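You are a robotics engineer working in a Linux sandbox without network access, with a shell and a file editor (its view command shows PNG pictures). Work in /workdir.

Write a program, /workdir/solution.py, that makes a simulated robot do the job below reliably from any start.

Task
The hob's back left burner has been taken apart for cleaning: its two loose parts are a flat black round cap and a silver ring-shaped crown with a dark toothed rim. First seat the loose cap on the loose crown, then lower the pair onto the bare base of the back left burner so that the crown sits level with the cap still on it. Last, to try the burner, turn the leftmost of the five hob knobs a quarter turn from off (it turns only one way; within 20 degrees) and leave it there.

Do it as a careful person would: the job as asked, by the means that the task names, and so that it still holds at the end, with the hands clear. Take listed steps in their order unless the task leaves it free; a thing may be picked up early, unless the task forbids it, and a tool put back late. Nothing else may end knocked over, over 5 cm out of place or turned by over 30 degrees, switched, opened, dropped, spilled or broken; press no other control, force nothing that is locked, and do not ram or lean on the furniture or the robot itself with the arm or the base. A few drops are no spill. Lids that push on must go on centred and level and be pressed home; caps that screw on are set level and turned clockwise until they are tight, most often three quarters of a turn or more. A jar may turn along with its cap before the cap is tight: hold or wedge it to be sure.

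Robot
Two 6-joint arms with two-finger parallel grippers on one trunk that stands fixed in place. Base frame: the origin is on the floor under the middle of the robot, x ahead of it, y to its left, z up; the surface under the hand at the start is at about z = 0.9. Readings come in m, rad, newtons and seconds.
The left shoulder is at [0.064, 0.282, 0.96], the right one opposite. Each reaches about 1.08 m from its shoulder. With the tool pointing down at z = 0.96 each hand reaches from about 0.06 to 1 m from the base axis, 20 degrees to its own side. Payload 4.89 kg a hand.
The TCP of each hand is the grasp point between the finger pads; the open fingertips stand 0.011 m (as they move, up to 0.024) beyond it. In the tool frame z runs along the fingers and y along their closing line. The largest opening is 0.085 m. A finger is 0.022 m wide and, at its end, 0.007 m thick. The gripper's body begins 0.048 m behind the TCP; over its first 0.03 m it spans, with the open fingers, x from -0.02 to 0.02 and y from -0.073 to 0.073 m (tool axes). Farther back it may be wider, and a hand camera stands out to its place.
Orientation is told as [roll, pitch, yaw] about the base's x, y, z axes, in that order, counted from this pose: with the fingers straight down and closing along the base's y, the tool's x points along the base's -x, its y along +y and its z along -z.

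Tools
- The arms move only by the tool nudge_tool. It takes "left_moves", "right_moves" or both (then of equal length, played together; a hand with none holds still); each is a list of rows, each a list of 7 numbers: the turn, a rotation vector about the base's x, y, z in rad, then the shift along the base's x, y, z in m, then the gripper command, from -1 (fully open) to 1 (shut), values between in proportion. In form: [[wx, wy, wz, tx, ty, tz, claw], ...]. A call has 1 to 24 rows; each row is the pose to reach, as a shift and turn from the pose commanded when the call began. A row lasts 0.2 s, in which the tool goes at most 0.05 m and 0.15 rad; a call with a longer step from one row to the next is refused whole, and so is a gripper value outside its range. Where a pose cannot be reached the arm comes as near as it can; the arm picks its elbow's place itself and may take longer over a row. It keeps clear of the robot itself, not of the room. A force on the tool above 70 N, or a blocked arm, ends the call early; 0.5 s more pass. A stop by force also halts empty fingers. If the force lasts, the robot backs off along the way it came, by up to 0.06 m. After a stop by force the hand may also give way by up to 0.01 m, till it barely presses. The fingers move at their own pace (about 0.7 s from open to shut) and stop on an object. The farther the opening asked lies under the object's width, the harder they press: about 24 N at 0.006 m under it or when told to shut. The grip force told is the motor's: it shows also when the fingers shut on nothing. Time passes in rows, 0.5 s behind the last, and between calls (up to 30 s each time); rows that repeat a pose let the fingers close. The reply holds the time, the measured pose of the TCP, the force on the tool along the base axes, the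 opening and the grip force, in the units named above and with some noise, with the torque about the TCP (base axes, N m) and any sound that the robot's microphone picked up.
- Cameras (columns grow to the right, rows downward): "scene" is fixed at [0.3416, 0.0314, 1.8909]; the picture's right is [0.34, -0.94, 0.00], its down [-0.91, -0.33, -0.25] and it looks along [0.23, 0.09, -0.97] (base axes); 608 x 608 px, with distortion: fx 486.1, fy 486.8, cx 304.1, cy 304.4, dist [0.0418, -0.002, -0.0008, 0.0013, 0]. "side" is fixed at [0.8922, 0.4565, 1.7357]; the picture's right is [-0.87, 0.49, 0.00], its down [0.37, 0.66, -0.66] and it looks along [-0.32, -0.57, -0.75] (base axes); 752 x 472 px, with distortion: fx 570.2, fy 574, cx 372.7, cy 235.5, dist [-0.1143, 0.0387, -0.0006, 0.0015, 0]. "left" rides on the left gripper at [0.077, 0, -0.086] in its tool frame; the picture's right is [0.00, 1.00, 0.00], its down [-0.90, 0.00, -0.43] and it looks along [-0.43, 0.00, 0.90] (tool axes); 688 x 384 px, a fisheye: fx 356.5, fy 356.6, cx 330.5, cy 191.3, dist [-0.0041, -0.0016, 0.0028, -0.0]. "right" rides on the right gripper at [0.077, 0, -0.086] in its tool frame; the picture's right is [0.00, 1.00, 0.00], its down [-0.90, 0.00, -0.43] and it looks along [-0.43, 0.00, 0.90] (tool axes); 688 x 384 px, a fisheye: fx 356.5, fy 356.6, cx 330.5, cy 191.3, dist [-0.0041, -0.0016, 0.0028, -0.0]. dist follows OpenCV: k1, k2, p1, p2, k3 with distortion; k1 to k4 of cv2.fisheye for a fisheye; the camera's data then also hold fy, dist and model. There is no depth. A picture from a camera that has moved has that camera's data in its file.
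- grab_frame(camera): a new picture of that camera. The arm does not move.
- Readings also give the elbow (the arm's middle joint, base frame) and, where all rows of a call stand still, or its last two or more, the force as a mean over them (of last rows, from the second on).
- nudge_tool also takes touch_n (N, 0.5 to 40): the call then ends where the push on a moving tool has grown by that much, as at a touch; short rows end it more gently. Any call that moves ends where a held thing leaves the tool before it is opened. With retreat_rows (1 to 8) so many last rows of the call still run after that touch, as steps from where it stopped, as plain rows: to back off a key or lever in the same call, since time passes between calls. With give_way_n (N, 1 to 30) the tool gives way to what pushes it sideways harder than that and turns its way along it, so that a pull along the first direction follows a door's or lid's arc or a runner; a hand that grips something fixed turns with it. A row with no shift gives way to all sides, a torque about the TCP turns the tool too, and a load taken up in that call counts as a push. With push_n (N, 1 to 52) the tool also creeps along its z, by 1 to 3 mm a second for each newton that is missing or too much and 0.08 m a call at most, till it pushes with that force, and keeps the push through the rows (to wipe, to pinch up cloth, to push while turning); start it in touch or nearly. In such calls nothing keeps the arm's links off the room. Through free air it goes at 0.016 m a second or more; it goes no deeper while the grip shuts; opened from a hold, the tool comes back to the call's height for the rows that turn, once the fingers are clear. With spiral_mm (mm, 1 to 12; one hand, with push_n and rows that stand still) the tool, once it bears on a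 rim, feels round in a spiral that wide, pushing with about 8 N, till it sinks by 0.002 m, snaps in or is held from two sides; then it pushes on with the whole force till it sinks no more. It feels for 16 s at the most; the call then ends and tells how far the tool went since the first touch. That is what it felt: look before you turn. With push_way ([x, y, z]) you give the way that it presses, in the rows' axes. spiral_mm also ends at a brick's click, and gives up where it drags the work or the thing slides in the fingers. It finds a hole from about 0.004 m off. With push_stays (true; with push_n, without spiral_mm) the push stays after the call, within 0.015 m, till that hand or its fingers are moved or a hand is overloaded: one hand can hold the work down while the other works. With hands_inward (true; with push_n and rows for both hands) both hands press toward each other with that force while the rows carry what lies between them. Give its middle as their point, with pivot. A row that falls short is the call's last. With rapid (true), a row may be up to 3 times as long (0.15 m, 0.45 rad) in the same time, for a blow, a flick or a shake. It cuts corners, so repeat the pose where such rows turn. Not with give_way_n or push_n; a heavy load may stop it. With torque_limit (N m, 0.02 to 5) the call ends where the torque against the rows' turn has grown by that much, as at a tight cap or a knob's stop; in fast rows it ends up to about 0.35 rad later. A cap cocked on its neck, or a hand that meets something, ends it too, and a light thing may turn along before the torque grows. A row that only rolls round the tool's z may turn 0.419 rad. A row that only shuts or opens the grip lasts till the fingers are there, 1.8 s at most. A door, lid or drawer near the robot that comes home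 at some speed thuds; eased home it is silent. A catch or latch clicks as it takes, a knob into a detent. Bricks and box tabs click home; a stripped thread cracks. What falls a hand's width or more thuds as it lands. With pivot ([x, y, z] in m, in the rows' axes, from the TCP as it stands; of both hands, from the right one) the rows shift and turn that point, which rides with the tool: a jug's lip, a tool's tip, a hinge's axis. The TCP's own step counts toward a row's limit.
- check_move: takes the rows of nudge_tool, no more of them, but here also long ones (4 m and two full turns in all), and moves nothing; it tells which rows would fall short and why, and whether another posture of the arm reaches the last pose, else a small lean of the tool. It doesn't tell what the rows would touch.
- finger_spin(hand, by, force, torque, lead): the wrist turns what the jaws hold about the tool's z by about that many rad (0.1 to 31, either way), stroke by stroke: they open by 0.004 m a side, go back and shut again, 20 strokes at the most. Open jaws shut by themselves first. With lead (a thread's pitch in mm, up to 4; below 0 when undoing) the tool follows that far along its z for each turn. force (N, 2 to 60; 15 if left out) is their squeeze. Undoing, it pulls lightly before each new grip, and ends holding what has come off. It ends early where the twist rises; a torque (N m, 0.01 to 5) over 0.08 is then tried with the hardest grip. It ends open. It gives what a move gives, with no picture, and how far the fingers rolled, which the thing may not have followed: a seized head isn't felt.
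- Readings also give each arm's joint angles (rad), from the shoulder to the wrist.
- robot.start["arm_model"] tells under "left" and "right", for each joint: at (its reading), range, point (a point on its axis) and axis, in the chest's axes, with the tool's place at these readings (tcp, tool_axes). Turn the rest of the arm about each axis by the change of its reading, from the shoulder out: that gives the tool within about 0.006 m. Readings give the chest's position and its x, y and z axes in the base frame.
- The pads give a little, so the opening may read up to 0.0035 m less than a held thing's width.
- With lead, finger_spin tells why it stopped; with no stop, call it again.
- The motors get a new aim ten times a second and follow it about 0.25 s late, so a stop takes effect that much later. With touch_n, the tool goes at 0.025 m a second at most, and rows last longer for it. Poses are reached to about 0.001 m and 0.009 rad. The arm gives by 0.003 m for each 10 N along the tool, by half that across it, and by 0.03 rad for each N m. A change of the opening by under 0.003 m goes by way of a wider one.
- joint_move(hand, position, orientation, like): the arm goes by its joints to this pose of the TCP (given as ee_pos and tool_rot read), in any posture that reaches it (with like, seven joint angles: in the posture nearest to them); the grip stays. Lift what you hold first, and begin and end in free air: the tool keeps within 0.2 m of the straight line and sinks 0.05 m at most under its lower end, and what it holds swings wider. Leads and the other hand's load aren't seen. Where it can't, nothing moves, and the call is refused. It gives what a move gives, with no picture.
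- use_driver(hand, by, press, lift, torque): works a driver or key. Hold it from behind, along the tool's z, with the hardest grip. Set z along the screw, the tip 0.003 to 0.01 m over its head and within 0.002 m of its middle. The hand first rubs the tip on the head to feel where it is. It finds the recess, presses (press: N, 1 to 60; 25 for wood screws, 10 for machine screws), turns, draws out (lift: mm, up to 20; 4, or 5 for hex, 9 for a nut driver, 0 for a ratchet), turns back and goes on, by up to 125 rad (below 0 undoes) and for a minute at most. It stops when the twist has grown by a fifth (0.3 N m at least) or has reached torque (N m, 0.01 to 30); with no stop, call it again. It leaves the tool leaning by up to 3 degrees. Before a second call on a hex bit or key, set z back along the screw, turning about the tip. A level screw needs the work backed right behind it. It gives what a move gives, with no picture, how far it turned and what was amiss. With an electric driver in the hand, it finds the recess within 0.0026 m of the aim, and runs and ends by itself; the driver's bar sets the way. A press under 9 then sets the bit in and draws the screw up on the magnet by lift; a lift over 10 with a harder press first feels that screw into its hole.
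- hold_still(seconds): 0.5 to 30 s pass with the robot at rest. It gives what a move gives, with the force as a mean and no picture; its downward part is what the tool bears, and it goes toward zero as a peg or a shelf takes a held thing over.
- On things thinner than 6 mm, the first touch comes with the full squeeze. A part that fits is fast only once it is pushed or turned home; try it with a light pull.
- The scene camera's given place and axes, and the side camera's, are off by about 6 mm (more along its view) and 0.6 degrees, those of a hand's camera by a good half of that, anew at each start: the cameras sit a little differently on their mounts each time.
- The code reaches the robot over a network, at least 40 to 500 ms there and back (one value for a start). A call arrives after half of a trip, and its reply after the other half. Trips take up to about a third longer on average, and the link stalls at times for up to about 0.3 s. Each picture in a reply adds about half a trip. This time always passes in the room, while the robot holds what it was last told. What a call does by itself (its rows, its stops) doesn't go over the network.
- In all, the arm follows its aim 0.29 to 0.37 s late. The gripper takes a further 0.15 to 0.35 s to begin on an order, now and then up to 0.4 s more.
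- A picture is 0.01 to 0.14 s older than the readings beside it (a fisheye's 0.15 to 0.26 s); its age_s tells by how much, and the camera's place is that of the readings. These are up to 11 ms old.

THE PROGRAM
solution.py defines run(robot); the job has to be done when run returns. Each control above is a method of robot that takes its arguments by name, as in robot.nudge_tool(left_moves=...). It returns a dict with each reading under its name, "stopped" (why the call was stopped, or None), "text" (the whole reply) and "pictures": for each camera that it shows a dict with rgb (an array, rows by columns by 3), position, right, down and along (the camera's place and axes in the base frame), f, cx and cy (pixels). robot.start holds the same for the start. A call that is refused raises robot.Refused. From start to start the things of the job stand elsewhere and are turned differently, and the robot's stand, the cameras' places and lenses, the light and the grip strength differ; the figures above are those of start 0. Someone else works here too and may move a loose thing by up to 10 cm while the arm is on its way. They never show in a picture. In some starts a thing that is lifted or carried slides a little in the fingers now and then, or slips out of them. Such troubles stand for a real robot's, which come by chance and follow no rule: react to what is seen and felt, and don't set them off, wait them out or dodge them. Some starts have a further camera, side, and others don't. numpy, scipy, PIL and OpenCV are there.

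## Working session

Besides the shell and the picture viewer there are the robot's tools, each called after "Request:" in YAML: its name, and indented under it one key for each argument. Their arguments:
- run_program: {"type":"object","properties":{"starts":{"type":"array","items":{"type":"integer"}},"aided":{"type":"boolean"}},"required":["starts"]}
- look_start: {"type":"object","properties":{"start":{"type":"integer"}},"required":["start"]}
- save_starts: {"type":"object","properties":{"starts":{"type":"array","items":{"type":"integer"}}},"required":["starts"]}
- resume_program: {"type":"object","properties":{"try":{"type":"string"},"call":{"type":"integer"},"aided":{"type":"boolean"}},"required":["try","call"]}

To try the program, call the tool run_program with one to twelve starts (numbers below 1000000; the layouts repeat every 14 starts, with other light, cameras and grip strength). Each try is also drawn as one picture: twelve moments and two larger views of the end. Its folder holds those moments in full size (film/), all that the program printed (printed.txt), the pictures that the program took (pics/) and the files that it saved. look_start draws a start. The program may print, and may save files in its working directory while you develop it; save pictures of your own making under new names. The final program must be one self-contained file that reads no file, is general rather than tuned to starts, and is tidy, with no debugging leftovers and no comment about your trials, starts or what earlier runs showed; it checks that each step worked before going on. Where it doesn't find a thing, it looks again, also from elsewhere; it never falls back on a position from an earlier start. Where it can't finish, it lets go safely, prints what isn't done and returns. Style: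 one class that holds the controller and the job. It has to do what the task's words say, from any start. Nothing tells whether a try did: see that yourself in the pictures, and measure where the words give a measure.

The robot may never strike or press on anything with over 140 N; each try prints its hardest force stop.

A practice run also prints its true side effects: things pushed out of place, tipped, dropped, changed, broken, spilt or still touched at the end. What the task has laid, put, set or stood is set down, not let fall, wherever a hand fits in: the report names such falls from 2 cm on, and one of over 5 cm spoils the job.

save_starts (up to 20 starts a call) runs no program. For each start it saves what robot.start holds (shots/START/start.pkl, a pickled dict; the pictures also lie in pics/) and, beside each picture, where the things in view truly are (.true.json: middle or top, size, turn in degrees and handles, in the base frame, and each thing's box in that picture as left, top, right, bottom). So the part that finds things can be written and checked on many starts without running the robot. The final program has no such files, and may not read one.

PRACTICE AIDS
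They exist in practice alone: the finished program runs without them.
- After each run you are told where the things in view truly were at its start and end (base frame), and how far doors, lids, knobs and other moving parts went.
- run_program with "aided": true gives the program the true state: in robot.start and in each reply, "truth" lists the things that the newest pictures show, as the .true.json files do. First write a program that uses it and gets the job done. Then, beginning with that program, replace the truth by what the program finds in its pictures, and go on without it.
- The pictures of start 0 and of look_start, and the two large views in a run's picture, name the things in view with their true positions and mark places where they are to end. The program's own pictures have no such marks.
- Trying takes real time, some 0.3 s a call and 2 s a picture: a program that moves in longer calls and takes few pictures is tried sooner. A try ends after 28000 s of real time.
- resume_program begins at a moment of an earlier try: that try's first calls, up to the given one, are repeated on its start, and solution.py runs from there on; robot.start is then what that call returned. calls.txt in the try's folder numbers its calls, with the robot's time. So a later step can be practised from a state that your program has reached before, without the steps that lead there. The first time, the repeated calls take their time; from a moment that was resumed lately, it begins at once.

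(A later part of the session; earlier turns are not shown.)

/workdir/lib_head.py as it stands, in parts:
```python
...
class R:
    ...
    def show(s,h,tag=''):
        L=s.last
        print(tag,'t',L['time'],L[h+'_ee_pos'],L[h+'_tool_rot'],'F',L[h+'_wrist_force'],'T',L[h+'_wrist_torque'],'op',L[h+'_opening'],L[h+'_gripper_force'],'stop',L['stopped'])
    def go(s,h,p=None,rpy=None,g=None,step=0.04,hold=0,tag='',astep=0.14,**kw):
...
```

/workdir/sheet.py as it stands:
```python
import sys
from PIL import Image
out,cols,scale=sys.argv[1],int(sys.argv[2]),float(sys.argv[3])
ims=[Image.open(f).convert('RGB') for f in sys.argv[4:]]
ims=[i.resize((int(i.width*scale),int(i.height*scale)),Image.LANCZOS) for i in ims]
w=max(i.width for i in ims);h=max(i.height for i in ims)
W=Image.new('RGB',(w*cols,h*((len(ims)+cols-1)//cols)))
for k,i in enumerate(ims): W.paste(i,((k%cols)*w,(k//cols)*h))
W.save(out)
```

Request:
run_program:
  starts: [0]
  aided: true

```text
start 0: the program ran to its end; ended at 30 s after 23 calls; force stops 0; side effects: none; picture: runs/003_start0/film.png
truly, at the start (base frame, m): medium burner cap middle [0.469, -0.058, 0.904], turned 27.0 degrees; back left burner crown top [0.45, 0.1, 0.916], turned -90.0 degrees; medium burner crown middle [0.45, 0.1, 0.908], turned -90.0 degrees; back left burner knob middle [0.569, -0.053, 0.916], turned to 0.0 degrees (shut 0.0, open 150.0); striped tea towel middle [0.666, 0.28, 0.911]; middle burner knob middle [0.569, -0.185, 0.916], turned to 0.0 degrees (shut 0.0, open 150.0); front left burner knob middle [0.569, -0.119, 0.916], turned to 0.0 degrees (shut 0.0, open 150.0); front right burner knob middle [0.569, -0.251, 0.916], turned to 0.0 degrees (shut 0.0, open 150.0);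 back right burner knob middle [0.569, -0.317, 0.916], turned to 0.0 degrees (shut 0.0, open 150.0); kitchen timer dial middle [0.865, 0.305, 0.948], turned to 0.0 degrees (shut 0.0, open 355.0); kitchen timer middle [0.865, 0.305, 0.917], turned -75.0 degrees; small burner cap middle [0.698, 0.018, 0.935], turned -90.0 degrees; bamboo chopping board middle [0.675, 0.585, 0.916], turned -88.0 degrees; small burner crown middle [0.698, 0.019, 0.926], turned -90.0 degrees; egg cup middle [0.87, 0.395, 0.931], turned -90.0 degrees; pepper grinder head middle [0.944, 0.183, 1.014], turned to 0.0 degrees (shut 0.0, open 360.0)
truly, at the end (base frame, m): medium burner cap middle [0.469, -0.058, 0.904], turned 27.0 degrees; back left burner crown top [0.447, 0.159, 0.916], turned -106.0 degrees; medium burner crown middle [0.447, 0.159, 0.908], turned -106.0 degrees; back left burner knob middle [0.569, -0.053, 0.916], turned to 0.0 degrees (shut 0.0, open 150.0); striped tea towel middle [0.666, 0.28, 0.911]; small burner cap middle [0.698, 0.018, 0.935], turned -90.0 degrees; small burner crown middle [0.698, 0.019, 0.926], turned -90.0 degrees; middle burner knob middle [0.569, -0.185, 0.916], turned to 0.0 degrees (shut 0.0, open 150.0); front left burner knob middle [0.569, -0.119, 0.916], turned to 0.0 degrees (shut 0.0, open 150.0); front right burner knob middle [0.569, -0.251, 0.916], turned to 0.0 degrees (shut 0.0, open 150.0); back right burner knob middle [0.569, -0.317, 0.916], turned to 0.0 degrees (shut 0.0, open 150.0); kitchen timer dial middle [0.865, 0.305, 0.948], turned to 0.0 degrees (shut 0.0, open 355.0); kitchen timer middle [0.865, 0.305, 0.917], turned -75.0 degrees; pepper grinder head middle [0.944, 0.183, 1.014], turned to 0.0 degrees (shut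 0.0, open 360.0); egg cup middle [0.87, 0.395, 0.931], turned -90.0 degrees; pepper grinder middle [0.944, 0.183, 0.949], turned -105.0 degrees
truly, parts that move: back left burner knob turns from 0 (shut) to 150 (open) degrees: 0 at the start, 0 to 0 on the way, 0 at the end; middle burner knob turns from 0 (shut) to 150 (open) degrees: 0 at the start, 0 to 0 on the way, 0 at the end; front left burner knob turns from 0 (shut) to 150 (open) degrees: 0 at the start, 0 to 0 on the way, 0 at the end; front right burner knob turns from 0 (shut) to 150 (open) degrees: 0 at the start, 0 to 0 on the way, 0 at the end; back right burner knob turns from 0 (shut) to 150 (open) degrees: 0 at the start, 0 to 0 on the way, 0 at the end; kitchen timer dial turns from 0 (shut) to 355 (open) degrees: 0 at the start, 0 to 0 on the way, 0 at the end; pepper grinder head turns from 0 (shut) to 360 (open) degrees: 0 at the start, 0 to 0 on the way, 0 at the end; salt grinder head turns from 0 (shut) to 360 (open) degrees: -0 at the start, -0 to -0 on the way, -0 at the end
foot_top_z': [0.931, 0.939]}, {'name': 'small burner crown', 'centre': [0.698, 0.019, 0.926], 'size': [0.059, 0.056, 0.016], 'yaw': -90.0, 'tilt': 0, 'foot_top_z': [0.917, 0.934]}, {'name': 'egg', 'centre': [0.805, -0.148, 0.975], 'size': [0.041, 0.043, 0.056], 'yaw': 42.0, 'tilt': 93, 'foot_top_z': [0.954, 0.997]}, {'name': 'small saucepan', 'centre': [0.739, -0.194, 0.996], 'size': [0.306, 0.15, 0.092], 'yaw': -175.0, 'tilt': 0, 'foot_top_z': [0.95, 1.042], 'handles': [[0.653, -0.201, 1.024]]}, {'name': 'front left burner knob', 'centre': [0.569, -0.119, 0.916], 'handles': [[0.569, -0.119, 0.926]], 'moves': 'turns', 'axis': [0.0, 0.0, 1.0], 'pivot': [0.569, -0.119, 0.905], 'now': 0.0, 'shut_open': [0.0, 150.0]}, {'name':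 'wok burner cap', 'centre': [0.804, -0.186, 0.932], 'size': [0.128, 0.128, 0.008], 'yaw': -90.0, 'tilt': 0, 'foot_top_z': [0.928, 0.936]}, {'name': 'centre pan support', 'centre': [0.807, -0.185, 0.927], 'size': [0.194, 0.401, 0.045], 'yaw': -90.0, 'tilt': 0, 'foot_top_z': [0.905, 0.95]}, {'name': 'wok burner crown', 'centre': [0.804, -0.185, 0.924], 'size': [0.131, 0.125, 0.013], 'yaw': -90.0, 'tilt': 0, 'foot_top_z': [0.917, 0.931]}, {'name': 'egg', 'centre': [0.824, -0.214, 0.975], 'size': [0.04, 0.043, 0.051], 'yaw': 148.0, 'tilt': 93, 'foot_top_z': [0.954, 0.997]}, {'name': 'pepper grinder head', 'centre': [0.944, 0.183, 1.014], 'handles': [[0.944, 0.183, 1.015]], 'moves': 'turns', 'axis': [0.0, 0.0, 1.0], 'pivot': [0.944, 0.183, 0.999], 'now': 0.0, 'shut_open': [0.0, 360.0]}, {'name': 'middle burner knob', 'centre': [0.569, -0.185, 0.916], 'handles': [[0.569, -0.185, 0.926]], 'moves': 'turns', 'axis': [0.0, 0.0, 1.0], 'pivot': [0.569, -0.185, 0.905], 'now': 0.0, 'shut_open': [0.0, 150.0]}, {'name': 'pepper grinder', 'centre': [0.944, 0.183, 0.949], 'size': [0.059, 0.059, 0.098], 'yaw': -105.0, 'tilt': 0, 'foot_top_z': [0.9, 0.998]}], 'pictures': {}}
 t 21.9 [0.901, 0.0249, 1.0008] [0.0, -0.501, -0.002] F [-0.3, 0.5, -0.2] T [0.02, -0.03, 0.01] op 0.0852 0.0 stop None
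 t 23.5 [0.9299, 0.0253, 0.9707] [0.0, -0.501, -0.002] F [0.2, 0.0, 0.2] T [0.0, -0.01, 0.03] op 0.0852 0.1 stop None
 t 25.4 [0.9204, 0.0248, 0.9604] [0.0, -0.803, 0.004] F [-0.5, 0.0, -0.6] T [0.01, -0.01, 0.03] op 0.0852 0.1 stop None
 t 27.1 [0.8507, 0.027, 1.0519] [0.0, -0.501, 0.002] F [0.1, 0.7, -0.4] T [0.0, -0.01, 0.02] op 0.0852 0.1 stop None
 t 29.8 [0.5502, 0.1975, 1.101] [0.0, 0.0, -0.001] F [0.4, 0.4, -0.2] T [-0.03, -0.01, -0.02] op 0.0852 0.1 stop None
```

```bash
cd /workdir/runs/003_start0; cut -c1-400 printed.txt | head -40;  python3 ../../sheet.py ../../my/a.png 2 1.3 crown_a.png crown_b.png crown_c.png crown_d.png small_a.png base_a.png base_b.png base_c.png
```

```text
 t 2.4 [0.4693, 0.1005, 1.051] [0.0, 0.0, 0.0] F [0.3, 0.3, -0.4] T [-0.04, 0.02, 0.02] op 0.0852 0.1 stop None
 t 4.3 [0.4701, 0.0614, 0.9375] [0.0, 0.0, 0.0] F [-1.0, -0.7, 0.4] T [-0.02, -0.02, -0.02] op 0.0852 0.0 stop None
 t 6.5 [0.4499, 0.0599, 0.9408] [0.0, -0.595, -0.001] F [1.4, -0.4, 0.0] T [0.03, 0.02, 0.01] op 0.0852 0.1 stop None
 t 10.1 [0.4503, 0.0998, 0.9596] [0.0, 0.002, 1.573] F [0.8, 0.4, 0.1] T [-0.01, 0.01, -0.02] op 0.0852 0.1 stop None
 t 12.4 [0.4501, 0.0893, 0.946] [-0.002, -0.597, 1.569] F [-1.1, -0.1, -0.5] T [0.01, -0.02, 0.0] op 0.0852 0.1 stop None
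 t 15.8 [0.4996, 0.1004, 1.0505] [-0.002, 0.0, 0.002] F [0.6, -0.2, 0.1] T [0.0, -0.04, 0.0] op 0.0852 0.0 stop None
 t 18.3 [0.7179, 0.0001, 0.9795] [0.0, -0.3, -0.004] F [-0.2, 0.3, 0.2] T [0.04, -0.02, -0.02] op 0.0852 0.0 stop None
 t 19.7 [0.7197, 0.0201, 1.031] [-0.002, -0.501, -0.002] F [-0.7, 0.0, 0.5] T [0.0, 0.0, -0.03] op 0.0852 0.1 stop None
every row is in reach
{'stopped': None, 'every row is in reach': '', 'truth': [{'name': 'medium burner cap', 'centre': [0.469, -0.058, 0.904], 'size': [0.076, 0.076, 0.008], 'yaw': 27.0, 'tilt': 0, 'foot_top_z': [0.9, 0.908]}, {'name': 'back left burner crown', 'top': [0.447, 0.159, 0.916], 'size': [0.076, 0.076], 'yaw': -106.0}, {'name': 'medium burner crown', 'centre': [0.447, 0.159, 0.908], 'size': [0.079, 0.075, 0.
 t 21.9 [0.901, 0.0249, 1.0008] [0.0, -0.501, -0.002] F [-0.3, 0.5, -0.2] T [0.02, -0.03, 0.01] op 0.0852 0.0 stop None
 t 23.5 [0.9299, 0.0253, 0.9707] [0.0, -0.501, -0.002] F [0.2, 0.0, 0.2] T [0.0, -0.01, 0.03] op 0.0852 0.1 stop None
 t 25.4 [0.9204, 0.0248, 0.9604] [0.0, -0.803, 0.004] F [-0.5, 0.0, -0.6] T [0.01, -0.01, 0.03] op 0.0852 0.1 stop None
 t 27.1 [0.8507, 0.027, 1.0519] [0.0, -0.501, 0.002] F [0.1, 0.7, -0.4] T [0.0, -0.01, 0.02] op 0.0852 0.1 stop None
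 t 29.8 [0.5502, 0.1975, 1.101] [0.0, 0.0, -0.001] F [0.4, 0.4, -0.2] T [-0.03, -0.01, -0.02] op 0.0852 0.1 stop None
```

View /workdir/my/a.png

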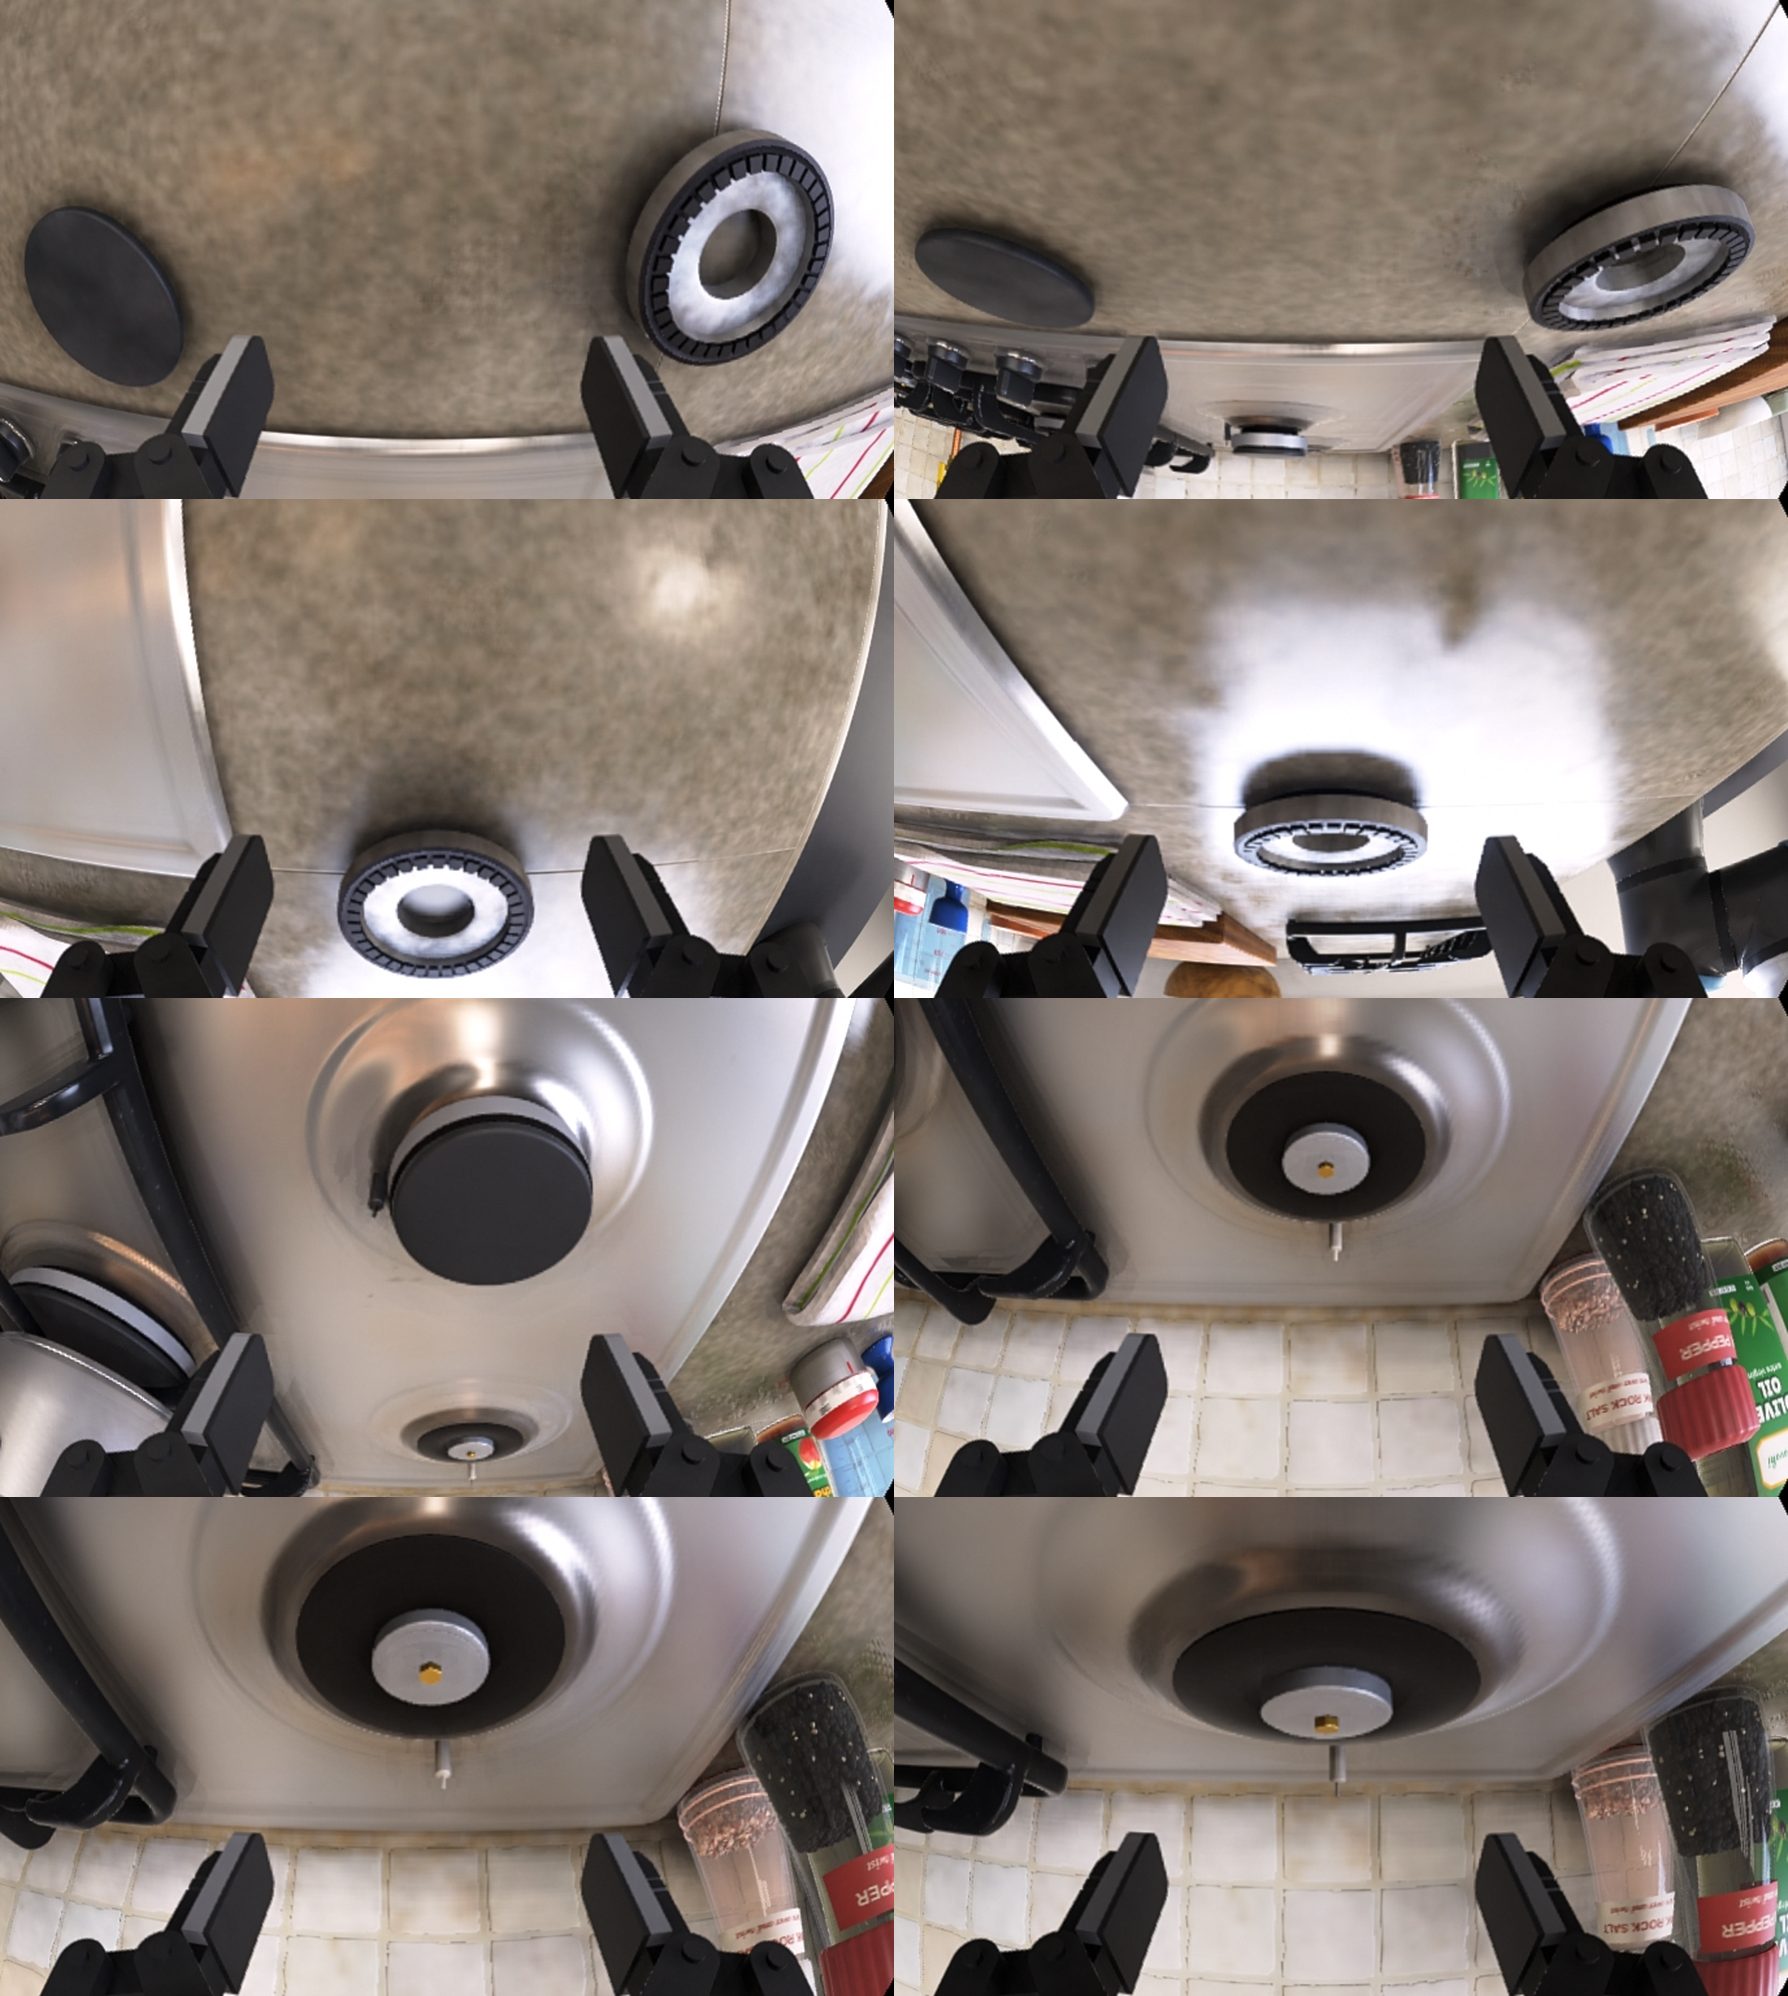

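```bash
cd /workdir; cat >> lib_head.py <<'E'
def tr(r,name):
    o=r.r.grab_frame(camera='left')
    for t in o['truth']:
        if t['name']==name: return t
def ptr(r,tag=''):
    o=r.r.grab_frame(camera='left')
    cv2.imwrite(f'{r.n:02d}_{tag}.png',o['pictures']['left']['rgb'][:,:,::-1])
    pickle.dump({'pic':o['pictures']['left'],'truth':o.get('truth'),'read':{k:v for k,v in r.last.items() if k not in('pictures','truth')}},open(f'{r.n:02d}_{tag}.pkl','wb'))
    r.n+=1
    for t in o['truth']:
        if t['name'] in('medium burner cap','medium burner crown','back left burner knob'): print('    ',tag,t['name'],t['centre'],t.get('yaw'),t.get('tilt'),t.get('foot_top_z'),t.get('now'))
E
cat lib_head.py > solution.py; cat >> solution.py <<'E'
def run(robot):
    r=R(robot)
    h='left'
    r.go('right',[0.35,-0.45,1.25])
    r.go(h,[0.47,0.02,1.1])
    r.go(h,[0.36,0.02,0.93])
    for i in range(4):
        r.last=robot.hold_still(seconds=0.5); r.show(h,'still')
    r.go(h,[0.36,0.02,0.90],touch_n=4,step=0.004,tag='touch open'); print(r.last['text'])
    r.last=robot.hold_still(seconds=0.5); r.show(h,'still')
    r.go(h,[0.36,0.02,0.93],g=-0.79,hold=3)
    r.go(h,[0.36,0.02,0.90],touch_n=4,step=0.002,tag='touch 76')
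    r.last=robot.hold_still(seconds=0.5); r.show(h,'still')
    r.go(h,[0.36,0.02,1.0],g=-1,hold=1)
    c=tr(r,'medium burner cap')['centre']
    r.go(h,[c[0],c[1],0.97],hold=1)
    c=tr(r,'medium burner cap')['centre']
    r.go(h,[c[0],c[1],0.95],hold=1)
    r.go(h,[c[0],c[1],0.916],hold=2,step=0.01); ptr(r,'capdown')
    r.go(h,g=1,hold=3,tag='shut'); ptr(r,'capshut')
    r.go(h,[c[0],c[1],0.945],hold=1,step=0.01); ptr(r,'caplift')
    k=tr(r,'medium burner crown') or {'centre':[0.45,0.1]}
    k=k['centre']
    r.go(h,[k[0],k[1],0.945],hold=2,step=0.02); ptr(r,'over')
    k=tr(r,'medium burner crown')['centre']
    r.go(h,[k[0],k[1],0.94],hold=2,step=0.02); ptr(r,'over')
    r.go(h,[k[0],k[1],0.92],step=0.001,touch_n=4,tag='seat'); ptr(r,'seat')
    r.last=robot.hold_still(seconds=0.5); r.show(h,'still')
    r.go(h,g=-1,hold=2,tag='open'); ptr(r,'open')
    r.go(h,[k[0],k[1],0.97],hold=2,step=0.02); ptr(r,'up')
    r.go(h,[k[0],k[1],0.96],[0,-0.5,0],hold=2,step=0.02); ptr(r,'tilt')
    r.go(h,[k[0]-0.004,k[1],0.921],hold=2,step=0.005,tag='down'); ptr(r,'pairdown')
    r.go(h,g=1,hold=3,tag='shut'); ptr(r,'pairshut')
    r.go(h,[k[0],k[1],0.97],hold=1,step=0.01); ptr(r,'pairlift')
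    r.go(h,[0.9,0.026,0.97],hold=2,step=0.02); ptr(r,'pairover')
    r.go(h,[0.9,0.026,0.95],hold=2,step=0.02); ptr(r,'pairover')
    r.go(h,[0.9,0.026,0.93],step=0.001,touch_n=4,tag='seat'); ptr(r,'pairseat')
    r.go(h,g=-1,hold=2,tag='open'); ptr(r,'open')
    r.go(h,[0.88,0.026,0.99],hold=2,step=0.01); ptr(r,'up')
    r.go(h,[0.569,-0.02,1.03],[0,0,0],hold=2)
    r.go(h,[0.569,-0.02,1.03],[0,0,-1.6],astep=0.4)
    r.go(h,[0.569,-0.053,0.99],[0,0,-3.14],g=-0.0+0.3,hold=2); ptr(r,'knob')
    r.go(h,[0.569,-0.053,0.94],step=0.01,hold=2); ptr(r,'knobdown')
    r.go(h,g=1,hold=3,tag='shut'); ptr(r,'knobshut')
    r.go(h,rpy=[0,0,-2.9],astep=0.05,hold=1,torque_limit=0.6); ptr(r,'knobturn'); print(r.last['text'])
    r.go(h,rpy=[0,0,-1.57],astep=0.1,hold=1,torque_limit=0.6); ptr(r,'knobturn'); print(r.last['text'])
    r.go(h,g=0.3,hold=2,tag='open'); ptr(r,'open')
    r.go(h,[0.569,-0.053,1.03],hold=1); ptr(r,'end')
E
```

```text
(no output)
```

Request:
run_program:
  starts: [0]
  aided: true

```text
start 0: the program ran to its end; ended at 89 s after 71 calls; force stops 0; side effects: none; picture: runs/004_start0/film.png
truly, at the start (base frame, m): medium burner cap middle [0.469, -0.058, 0.904], turned 27.0 degrees; back left burner crown top [0.45, 0.1, 0.916], turned -90.0 degrees; medium burner crown middle [0.45, 0.1, 0.908], turned -90.0 degrees; back left burner knob middle [0.569, -0.053, 0.916], turned to 0.0 degrees (shut 0.0, open 150.0); striped tea towel middle [0.666, 0.28, 0.911]; middle burner knob middle [0.569, -0.185, 0.916], turned to 0.0 degrees (shut 0.0, open 150.0); front left burner knob middle [0.569, -0.119, 0.916], turned to 0.0 degrees (shut 0.0, open 150.0); front right burner knob middle [0.569, -0.251, 0.916], turned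 to 0.0 degrees (shut 0.0, open 150.0); back right burner knob middle [0.569, -0.317, 0.916], turned to 0.0 degrees (shut 0.0, open 150.0); kitchen timer dial middle [0.865, 0.305, 0.948], turned to 0.0 degrees (shut 0.0, open 355.0); kitchen timer middle [0.865, 0.305, 0.917], turned -75.0 degrees; small burner cap middle [0.698, 0.018, 0.935], turned -90.0 degrees; bamboo chopping board middle [0.675, 0.585, 0.916], turned -88.0 degrees; small burner crown middle [0.698, 0.019, 0.926], turned -90.0 degrees; egg cup middle [0.87, 0.395, 0.931], turned -90.0 degrees; pepper grinder head middle [0.944, 0.183, 1.014], turned to 0.0 degrees (shut 0.0, open 360.0)
truly, at the end (base frame, m): medium burner cap middle [0.905, 0.027, 0.935], turned 27.0 degrees; back left burner crown top [0.905, 0.026, 0.934], turned -90.0 degrees; medium burner crown middle [0.905, 0.026, 0.926], turned -90.0 degrees; back left burner knob middle [0.569, -0.053, 0.916], turned to 89.8 degrees (shut 0.0, open 150.0); front left burner knob middle [0.569, -0.119, 0.916], turned to 0.0 degrees (shut 0.0, open 150.0); middle burner knob middle [0.569, -0.185, 0.916], turned to 0.0 degrees (shut 0.0, open 150.0); small burner cap middle [0.698, 0.018, 0.935], turned -90.0 degrees; small burner crown middle [0.698, 0.019, 0.926], turned -90.0 degrees; front right burner knob middle [0.569, -0.251, 0.916], turned to 0.0 degrees (shut 0.0, open 150.0); egg middle [0.805, -0.148, 0.975], turned 42.0 degrees; small saucepan middle [0.739, -0.194, 0.996], turned -175.0 degrees; wok burner cap middle [0.804, -0.186, 0.932], turned -90.0 degrees; back right burner knob middle [0.569, -0.317, 0.916], turned to 0.0 degrees (shut 0.0, open 150.0); wok burner crown middle [0.804, -0.185, 0.924], turned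 -90.0 degrees; centre pan support middle [0.807, -0.185, 0.927], turned -90.0 degrees; egg middle [0.824, -0.214, 0.975], turned 148.0 degrees
truly, parts that move: back left burner knob turns from 0 (shut) to 150 (open) degrees: 0 at the start, 0 to 89.8 on the way, 89.8 at the end; middle burner knob turns from 0 (shut) to 150 (open) degrees: 0 at the start, 0 to 0 on the way, 0 at the end; front left burner knob turns from 0 (shut) to 150 (open) degrees: 0 at the start, 0 to 0 on the way, 0 at the end; front right burner knob turns from 0 (shut) to 150 (open) degrees: 0 at the start, 0 to 0 on the way, 0 at the end; back right burner knob turns from 0 (shut) to 150 (open) degrees: 0 at the start, 0 to 0 on the way, 0 at the end; kitchen timer dial turns from 0 (shut) to 355 (open) degrees: 0 at the start, 0 to 0 on the way, 0 at the end; pepper grinder head turns from 0 (shut) to 360 (open) degrees: 0 at the start, 0 to 0 on the way, 0 at the end; salt grinder head turns from 0 (shut) to 360 (open) degrees: -0 at the start, -0 to -0 on the way, -0 at the end
ning: 0.0095
left_gripper_force: 24.2
left_joint angles: [0.557, 0.534, 0.0, 1.408, 1.943, 1.573, -2.344]
left_elbow: [0.2417, 0.3022, 1.3266]
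right_ee_pos: [0.3494, -0.4497, 1.2516]
right_tool_rot: [0.0, -0.002, 0.0]
right_wrist_force: [-0.4, 0.2, 0.8]
right_wrist_torque: [0.01, 0.0, 0.0]
right_opening: 0.0851
right_gripper_force: 0.1
right_joint angles: [-0.583, -0.492, 0.0, 1.644, 1.155, 1.569, -0.583]
right_elbow: [-0.1069, -0.3042, 1.3347]
left joints allow a turn about the tool's z of: [0.698, -5.411]
chest position: [-0.0001, 0.0003, 0.96]
chest axes: [[1.0, 0.0, 0.0001], [0.0, 1.0, -0.0001], [-0.0001, 0.0001, 1.0]]
 t 84.6 [0.5692, -0.0537, 0.9417] [0.0, 0.002, -1.576] F [0.7, -2.3, 4.3] T [0.09, 0.04, -0.04] op 0.0095 23.7 stop None
     knobturn medium burner cap [0.905, 0.027, 0.935] 27.0 0 [0.931, 0.939] None
     knobturn medium burner crown [0.905, 0.026, 0.926] -90.0 0 [0.917, 0.934] None
     knobturn back left burner knob [0.569, -0.053, 0.916] None None None 89.7
time: 84.6
left_ee_pos: [0.5692, -0.0537, 0.9417]
left_tool_rot: [0.0, 0.002, -1.576]
left_wrist_force: [0.7, -2.3, 4.3]
left_wrist_torque: [0.09, 0.04, -0.04]
left_opening: 0.0095
left_gripper_force: 23.7
left_joint angles: [0.557, 0.536, 0.0, 1.405, 1.939, 1.573, -1.019]
left_elbow: [0.2416, 0.2988, 1.3264]
right_ee_pos: [0.3495, -0.4499, 1.2515]
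right_tool_rot: [0.0, -0.002, 0.0]
right_wrist_force: [0.2, 1.0, -0.4]
right_wrist_torque: [-0.04, 0.01, 0.0]
right_opening: 0.0851
right_gripper_force: 0.1
right_joint angles: [-0.583, -0.49, 0.0, 1.644, 1.155, 1.569, -0.583]
right_elbow: [-0.1069, -0.3042, 1.3347]
left joints allow a turn about the tool's z of: [1.92, -4.014]
chest position: [0.0, 0.0001, 0.96]
chest axes: [[1.0, 0.0, 0.0], [0.0, 1.0, 0.0001], [0.0, -0.0001, 1.0]]
heard: click
open t 86.8 [0.5692, -0.0537, 0.9417] [0.0, 0.002, -1.574] F [0.2, -0.3, 0.2] T [0.02, 0.01, -0.03] op 0.0294 0.0 stop None
     open medium burner cap [0.905, 0.027, 0.935] 27.0 0 [0.931, 0.939] None
     open medium burner crown [0.905, 0.026, 0.926] -90.0 0 [0.917, 0.934] None
     open back left burner knob [0.569, -0.053, 0.916] None None None 89.8
 t 88.4 [0.5688, -0.0518, 1.029] [0.0, 0.002, -1.574] F [-0.1, 0.1, -0.2] T [0.0, 0.02, 0.01] op 0.0294 0.0 stop None
     end medium burner cap [0.905, 0.027, 0.935] 27.0 0 [0.931, 0.939] None
     end medium burner crown [0.905, 0.026, 0.926] -90.0 0 [0.917, 0.934] None
     end back left burner knob [0.569, -0.053, 0.916] None None None 89.8
```

```bash
cd /workdir/runs/004_start0; grep -E "^( t|[a-z0-9 ]+ t [0-9]|     |heard|stopped|The|the)" printed.txt | grep -v "back left burner knob" | cut -c1-190 | head -90; ls *.png
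```

```text
 t 2.4 [0.3493, -0.4496, 1.2516] [0.003, -0.003, 0.0] F [0.9, -0.4, 0.0] T [-0.01, 0.0, 0.0] op 0.0851 0.0 stop None
 t 4.7 [0.4693, 0.0194, 1.0995] [0.003, 0.0, 0.0] F [-0.4, -0.5, -0.5] T [0.01, 0.01, 0.0] op 0.0852 0.2 stop None
 t 6.6 [0.3597, 0.0202, 0.9302] [0.0, -0.002, 0.0] F [1.4, -0.4, 0.0] T [-0.01, -0.01, 0.02] op 0.0852 0.1 stop None
still t 7.6 [0.3596, 0.0202, 0.9303] [0.0, 0.0, 0.0] F [0.5, -0.1, 0.3] T [0.02, 0.0, -0.04] op 0.0852 0.1 stop None
still t 8.7 [0.3596, 0.0202, 0.9303] [0.0, 0.0, 0.0] F [0.4, -0.2, 0.3] T [-0.04, -0.03, -0.04] op 0.0852 0.1 stop None
still t 9.7 [0.3596, 0.0202, 0.9303] [0.0, 0.0, 0.0] F [-0.5, -0.5, -0.6] T [0.0, 0.0, 0.04] op 0.0852 0.2 stop None
still t 10.8 [0.3596, 0.0202, 0.9303] [0.0, 0.0, 0.0] F [0.4, -0.3, -0.3] T [0.0, -0.01, 0.01] op 0.0852 0.1 stop None
touch open t 12.8 [0.3606, 0.0203, 0.9108] [0.0, 0.0, 0.0] F [-0.4, -0.1, 1.4] T [0.03, 0.0, -0.01] op 0.0852 0.1 stop stopped in row 7 (left hand): the force on the tool changed by as much 
stopped in row 7 (left hand): the force on the tool changed by as much as was asked; the commanded pose now lies on the row's line, as far along as the tool got
still t 13.9 [0.3605, 0.0203, 0.9108] [0.0, 0.0, 0.0] F [-0.6, -0.1, -0.9] T [0.0, -0.02, -0.01] op 0.0852 0.1 stop None
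 t 15.4 [0.3595, 0.0206, 0.9292] [0.0, 0.0, 0.0] F [0.8, -1.2, 0.9] T [0.02, -0.03, 0.01] op 0.0767 0.0 stop None
touch 76 t 18.1 [0.3595, 0.0193, 0.9141] [0.0, 0.0, 0.0] F [-0.1, -0.2, -0.4] T [-0.03, 0.02, 0.02] op 0.0767 0.2 stop stopped in row 11 (left hand): the force on the tool changed by as much
still t 19.2 [0.3595, 0.0193, 0.9141] [0.0, 0.0, 0.0] F [0.3, 0.2, 0.7] T [0.03, -0.02, 0.01] op 0.0767 0.3 stop None
 t 20.7 [0.3604, 0.0198, 0.9997] [0.0, 0.0, 0.0] F [0.5, 0.8, 0.2] T [0.0, 0.01, 0.01] op 0.0852 0.2 stop None
 t 22.5 [0.4698, -0.0582, 0.9704] [0.0, 0.0, 0.0] F [0.0, -0.1, 0.5] T [0.0, -0.04, 0.02] op 0.0852 0.0 stop None
 t 23.7 [0.4699, -0.0582, 0.9502] [0.0, 0.0, 0.0] F [-0.4, -0.7, 0.0] T [0.03, 0.0, 0.01] op 0.0852 0.1 stop None
 t 25.6 [0.4689, -0.0584, 0.9163] [0.0, 0.0, 0.0] F [0.7, -0.4, -0.1] T [0.03, 0.02, -0.01] op 0.0852 0.1 stop None
     capdown medium burner cap [0.469, -0.058, 0.904] 27.0 0 [0.9, 0.908] None
     capdown medium burner crown [0.45, 0.1, 0.908] -90.0 0 [0.9, 0.916] None
shut t 27.6 [0.4689, -0.0584, 0.9165] [0.002, 0.0, 0.0] F [0.9, -0.7, -0.4] T [0.08, 0.01, 0.0] op 0.0758 23.8 stop None
     capshut medium burner cap [0.469, -0.058, 0.904] 27.0 0 [0.9, 0.908] None
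     capshut medium burner crown [0.45, 0.1, 0.908] -90.0 0 [0.9, 0.916] None
 t 29.2 [0.4691, -0.057, 0.9458] [0.0, 0.0, 0.0] F [0.8, 0.1, -1.1] T [-0.04, -0.01, -0.01] op 0.0758 23.8 stop None
     caplift medium burner cap [0.469, -0.057, 0.933] 27.0 0 [0.929, 0.938] None
     caplift medium burner crown [0.45, 0.1, 0.908] -90.0 0 [0.9, 0.916] None
 t 32.1 [0.4504, 0.0993, 0.9457] [0.0, 0.0, 0.0] F [0.0, 0.9, -1.0] T [0.02, 0.0, 0.0] op 0.0758 24.0 stop None
     over medium burner cap [0.45, 0.099, 0.933] 27.0 0 [0.929, 0.938] None
     over medium burner crown [0.45, 0.1, 0.908] -90.0 0 [0.9, 0.916] None
 t 33.6 [0.4493, 0.0991, 0.94] [0.0, 0.0, 0.0] F [0.4, 0.8, -0.4] T [0.01, 0.01, 0.02] op 0.0758 24.0 stop None
     over medium burner cap [0.45, 0.099, 0.928] 27.0 0 [0.923, 0.932] None
     over medium burner crown [0.45, 0.1, 0.908] -90.0 0 [0.9, 0.916] None
seat t 37.2 [0.45, 0.1002, 0.9298] [0.002, 0.0, 0.0] F [-0.1, -0.5, 0.8] T [0.05, 0.02, -0.01] op 0.0758 23.9 stop stopped in row 14 (left hand): the force on the tool changed by as much as 
     seat medium burner cap [0.45, 0.1, 0.917] 27.0 0 [0.913, 0.922] None
     seat medium burner crown [0.45, 0.1, 0.908] -90.0 0 [0.9, 0.916] None
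still t 38.4 [0.45, 0.1002, 0.9298] [0.002, 0.0, 0.0] F [0.1, -0.5, -0.7] T [0.03, -0.01, 0.0] op 0.0758 24.0 stop None
open t 39.9 [0.45, 0.1002, 0.9298] [0.002, 0.0, 0.0] F [1.0, 0.8, 0.4] T [0.0, -0.02, -0.02] op 0.085 0.1 stop None
     open medium burner cap [0.45, 0.1, 0.917] 27.0 0 [0.913, 0.921] None
     open medium burner crown [0.45, 0.1, 0.908] -90.0 0 [0.9, 0.916] None
 t 41.7 [0.4489, 0.0998, 0.9687] [0.002, 0.0, 0.0] F [-0.6, 0.7, 0.4] T [-0.01, -0.02, -0.01] op 0.085 0.0 stop None
     up medium burner cap [0.45, 0.1, 0.917] 27.0 0 [0.913, 0.921] None
     up medium burner crown [0.45, 0.1, 0.908] -90.0 0 [0.9, 0.916] None
 t 43.7 [0.4496, 0.1003, 0.9587] [-0.005, -0.5, 0.002] F [-0.3, 0.4, 0.0] T [0.01, -0.01, 0.04] op 0.085 0.1 stop None
     tilt medium burner cap [0.45, 0.1, 0.917] 27.0 0 [0.913, 0.921] None
     tilt medium burner crown [0.45, 0.1, 0.908] -90.0 0 [0.9, 0.916] None
down t 46.5 [0.445, 0.1003, 0.9207] [-0.005, -0.5, 0.002] F [-0.9, -0.6, -0.1] T [0.02, -0.03, 0.0] op 0.085 0.1 stop None
     pairdown medium burner cap [0.45, 0.1, 0.917] 27.0 0 [0.913, 0.921] None
     pairdown medium burner crown [0.45, 0.1, 0.908] -90.0 0 [0.9, 0.916] None
shut t 48.5 [0.4449, 0.1002, 0.921] [-0.005, -0.5, 0.002] F [-0.3, -0.5, 0.2] T [-0.04, 0.02, 0.02] op 0.0787 23.1 stop None
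     pairshut medium burner cap [0.45, 0.1, 0.917] 27.0 0 [0.913, 0.921] None
     pairshut medium burner crown [0.45, 0.1, 0.908] -90.0 0 [0.9, 0.916] None
 t 50.5 [0.4483, 0.0996, 0.9704] [-0.005, -0.5, 0.002] F [0.1, 0.0, -1.8] T [0.0, 0.04, 0.02] op 0.0787 23.8 stop None
     pairlift medium burner cap [0.453, 0.1, 0.966] 27.0 0 [0.962, 0.97] None
     pairlift medium burner crown [0.454, 0.099, 0.957] -90.0 0 [0.949, 0.965] None
 t 57.0 [0.8998, 0.0255, 0.9689] [-0.005, -0.5, 0.002] F [-0.6, -0.5, -1.6] T [-0.02, -0.01, -0.02] op 0.0787 23.7 stop None
     pairover medium burner cap [0.905, 0.026, 0.965] 27.0 0 [0.961, 0.969] None
     pairover medium burner crown [0.905, 0.025, 0.956] -90.0 0 [0.948, 0.964] None
 t 58.7 [0.9002, 0.0256, 0.9496] [-0.005, -0.5, 0.002] F [-0.6, -0.2, -1.3] T [0.0, -0.01, 0.01] op 0.0787 23.7 stop None
     pairover medium burner cap [0.905, 0.026, 0.946] 27.0 0 [0.942, 0.949] None
     pairover medium burner crown [0.905, 0.026, 0.936] -90.0 0 [0.928, 0.945] None
seat t 62.4 [0.9001, 0.0262, 0.9387] [-0.005, -0.501, 0.002] F [0.0, 0.0, 0.8] T [0.02, -0.07, -0.02] op 0.0787 23.8 stop stopped in row 16 (left hand): the force on the tool changed by as m
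     pairseat medium burner cap [0.905, 0.027, 0.935] 27.0 0 [0.931, 0.939] None
     pairseat medium burner crown [0.905, 0.026, 0.926] -90.0 0 [0.917, 0.934] None
open t 64.0 [0.9001, 0.0262, 0.9387] [-0.005, -0.5, 0.002] F [0.6, -0.4, 0.4] T [-0.02, 0.02, 0.01] op 0.0851 0.1 stop None
     open medium burner cap [0.905, 0.027, 0.935] 27.0 0 [0.931, 0.939] None
     open medium burner crown [0.905, 0.026, 0.926] -90.0 0 [0.917, 0.934] None
 t 66.5 [0.8791, 0.0259, 0.9895] [-0.005, -0.5, 0.002] F [-0.1, 0.3, 0.4] T [0.01, -0.01, 0.03] op 0.0851 0.0 stop None
     up medium burner cap [0.905, 0.027, 0.935] 27.0 0 [0.931, 0.939] None
     up medium burner crown [0.905, 0.026, 0.926] -90.0 0 [0.917, 0.934] None
 t 69.3 [0.5685, -0.0215, 1.0296] [-0.002, 0.0, -0.002] F [-0.1, 0.2, 1.2] T [0.04, 0.02, 0.01] op 0.0851 0.1 stop None
 t 70.8 [0.5688, -0.0209, 1.0296] [0.005, 0.0, -1.606] F [0.4, -0.1, 0.5] T [0.01, -0.02, 0.05] op 0.0851 0.1 stop None
 t 74.1 [0.5685, -0.0533, 0.9897] [0.005, 0.002, -3.142] F [-0.4, -0.1, 0.4] T [-0.04, 0.0, -0.03] op 0.0296 0.2 stop None
     knob medium burner cap [0.905, 0.027, 0.935] 27.0 0 [0.931, 0.939] None
     knob medium burner crown [0.905, 0.026, 0.926] -90.0 0 [0.917, 0.934] None
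 t 76.5 [0.568, -0.0535, 0.9396] [0.005, 0.002, -3.14] F [0.3, 0.0, -1.0] T [0.01, -0.01, 0.02] op 0.0296 0.1 stop None
     knobdown medium burner cap [0.905, 0.027, 0.935] 27.0 0 [0.931, 0.939] None
     knobdown medium burner crown [0.905, 0.026, 0.926] -90.0 0 [0.917, 0.934] None
shut t 78.7 [0.5682, -0.0528, 0.9417] [0.005, 0.004, -3.14] F [-0.5, 0.5, 4.6] T [0.02, -0.02, 0.01] op 0.0095 23.8 stop None
     knobshut medium burner cap [0.905, 0.027, 0.935] 27.0 0 [0.931, 0.939] None
     knobshut medium burner crown [0.905, 0.026, 0.926] -90.0 0 [0.917, 0.934] None
 t 80.8 [0.5682, -0.0531, 0.9417] [0.0, 0.002, -2.901] F [-2.2, 3.8, 4.8] T [-0.01, 0.06, 0.01] op 0.0095 24.2 stop None
     knobturn medium burner cap [0.905, 0.027, 0.935] 27.0 0 [0.931, 0.939] None
     knobturn medium burner crown [0.905, 0.026, 0.926] -90.0 0 [0.917, 0.934] None
 t 84.6 [0.5692, -0.0537, 0.9417] [0.0, 0.002, -1.576] F [0.7, -2.3, 4.3] T [0.09, 0.04, -0.04] op 0.0095 23.7 stop None
     knobturn medium burner cap [0.905, 0.027, 0.935] 27.0 0 [0.931, 0.939] None
     knobturn medium burner crown [0.905, 0.026, 0.926] -90.0 0 [0.917, 0.934] None
heard: click
open t 86.8 [0.5692, -0.0537, 0.9417] [0.0, 0.002, -1.574] F [0.2, -0.3, 0.2] T [0.02, 0.01, -0.03] op 0.0294 0.0 stop None
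     open medium burner cap [0.905, 0.027, 0.935] 27.0 0 [0.931, 0.939] None
     open medium burner crown [0.905, 0.026, 0.926] -90.0 0 [0.917, 0.934] None
 t 88.4 [0.5688, -0.0518, 1.029] [0.0, 0.002, -1.574] F [-0.1, 0.1, -0.2] T [0.0, 0.02, 0.01] op 0.0294 0.0 stop None
00_capdown.png
01_capshut.png
02_caplift.png
03_over.png
04_over.png
05_seat.png
06_open.png
07_up.png
08_tilt.png
09_pairdown.png
10_pairshut.png
11_pairlift.png
12_pairover.png
13_pairover.png
14_pairseat.png
15_open.png
16_up.png
17_knob.png
18_knobdown.png
19_knobshut.png
20_knobturn.png
21_knobturn.png
22_open.png
23_end.png
film.png
```

```bash
cd /workdir/runs/004_start0; python3 ../../sheet.py ../../my/a.png 3 0.95 00_* .png 2>/dev/null; python3 ../../sheet.py ../../my/a.png 3 0.95 $(ls [0-9]*.png | sed -n '1p;3p;5p;6p;8p;9p;10p;12p;14p;15p;17p;18p;19p;22p;24p')
```

```text
(no output)
```

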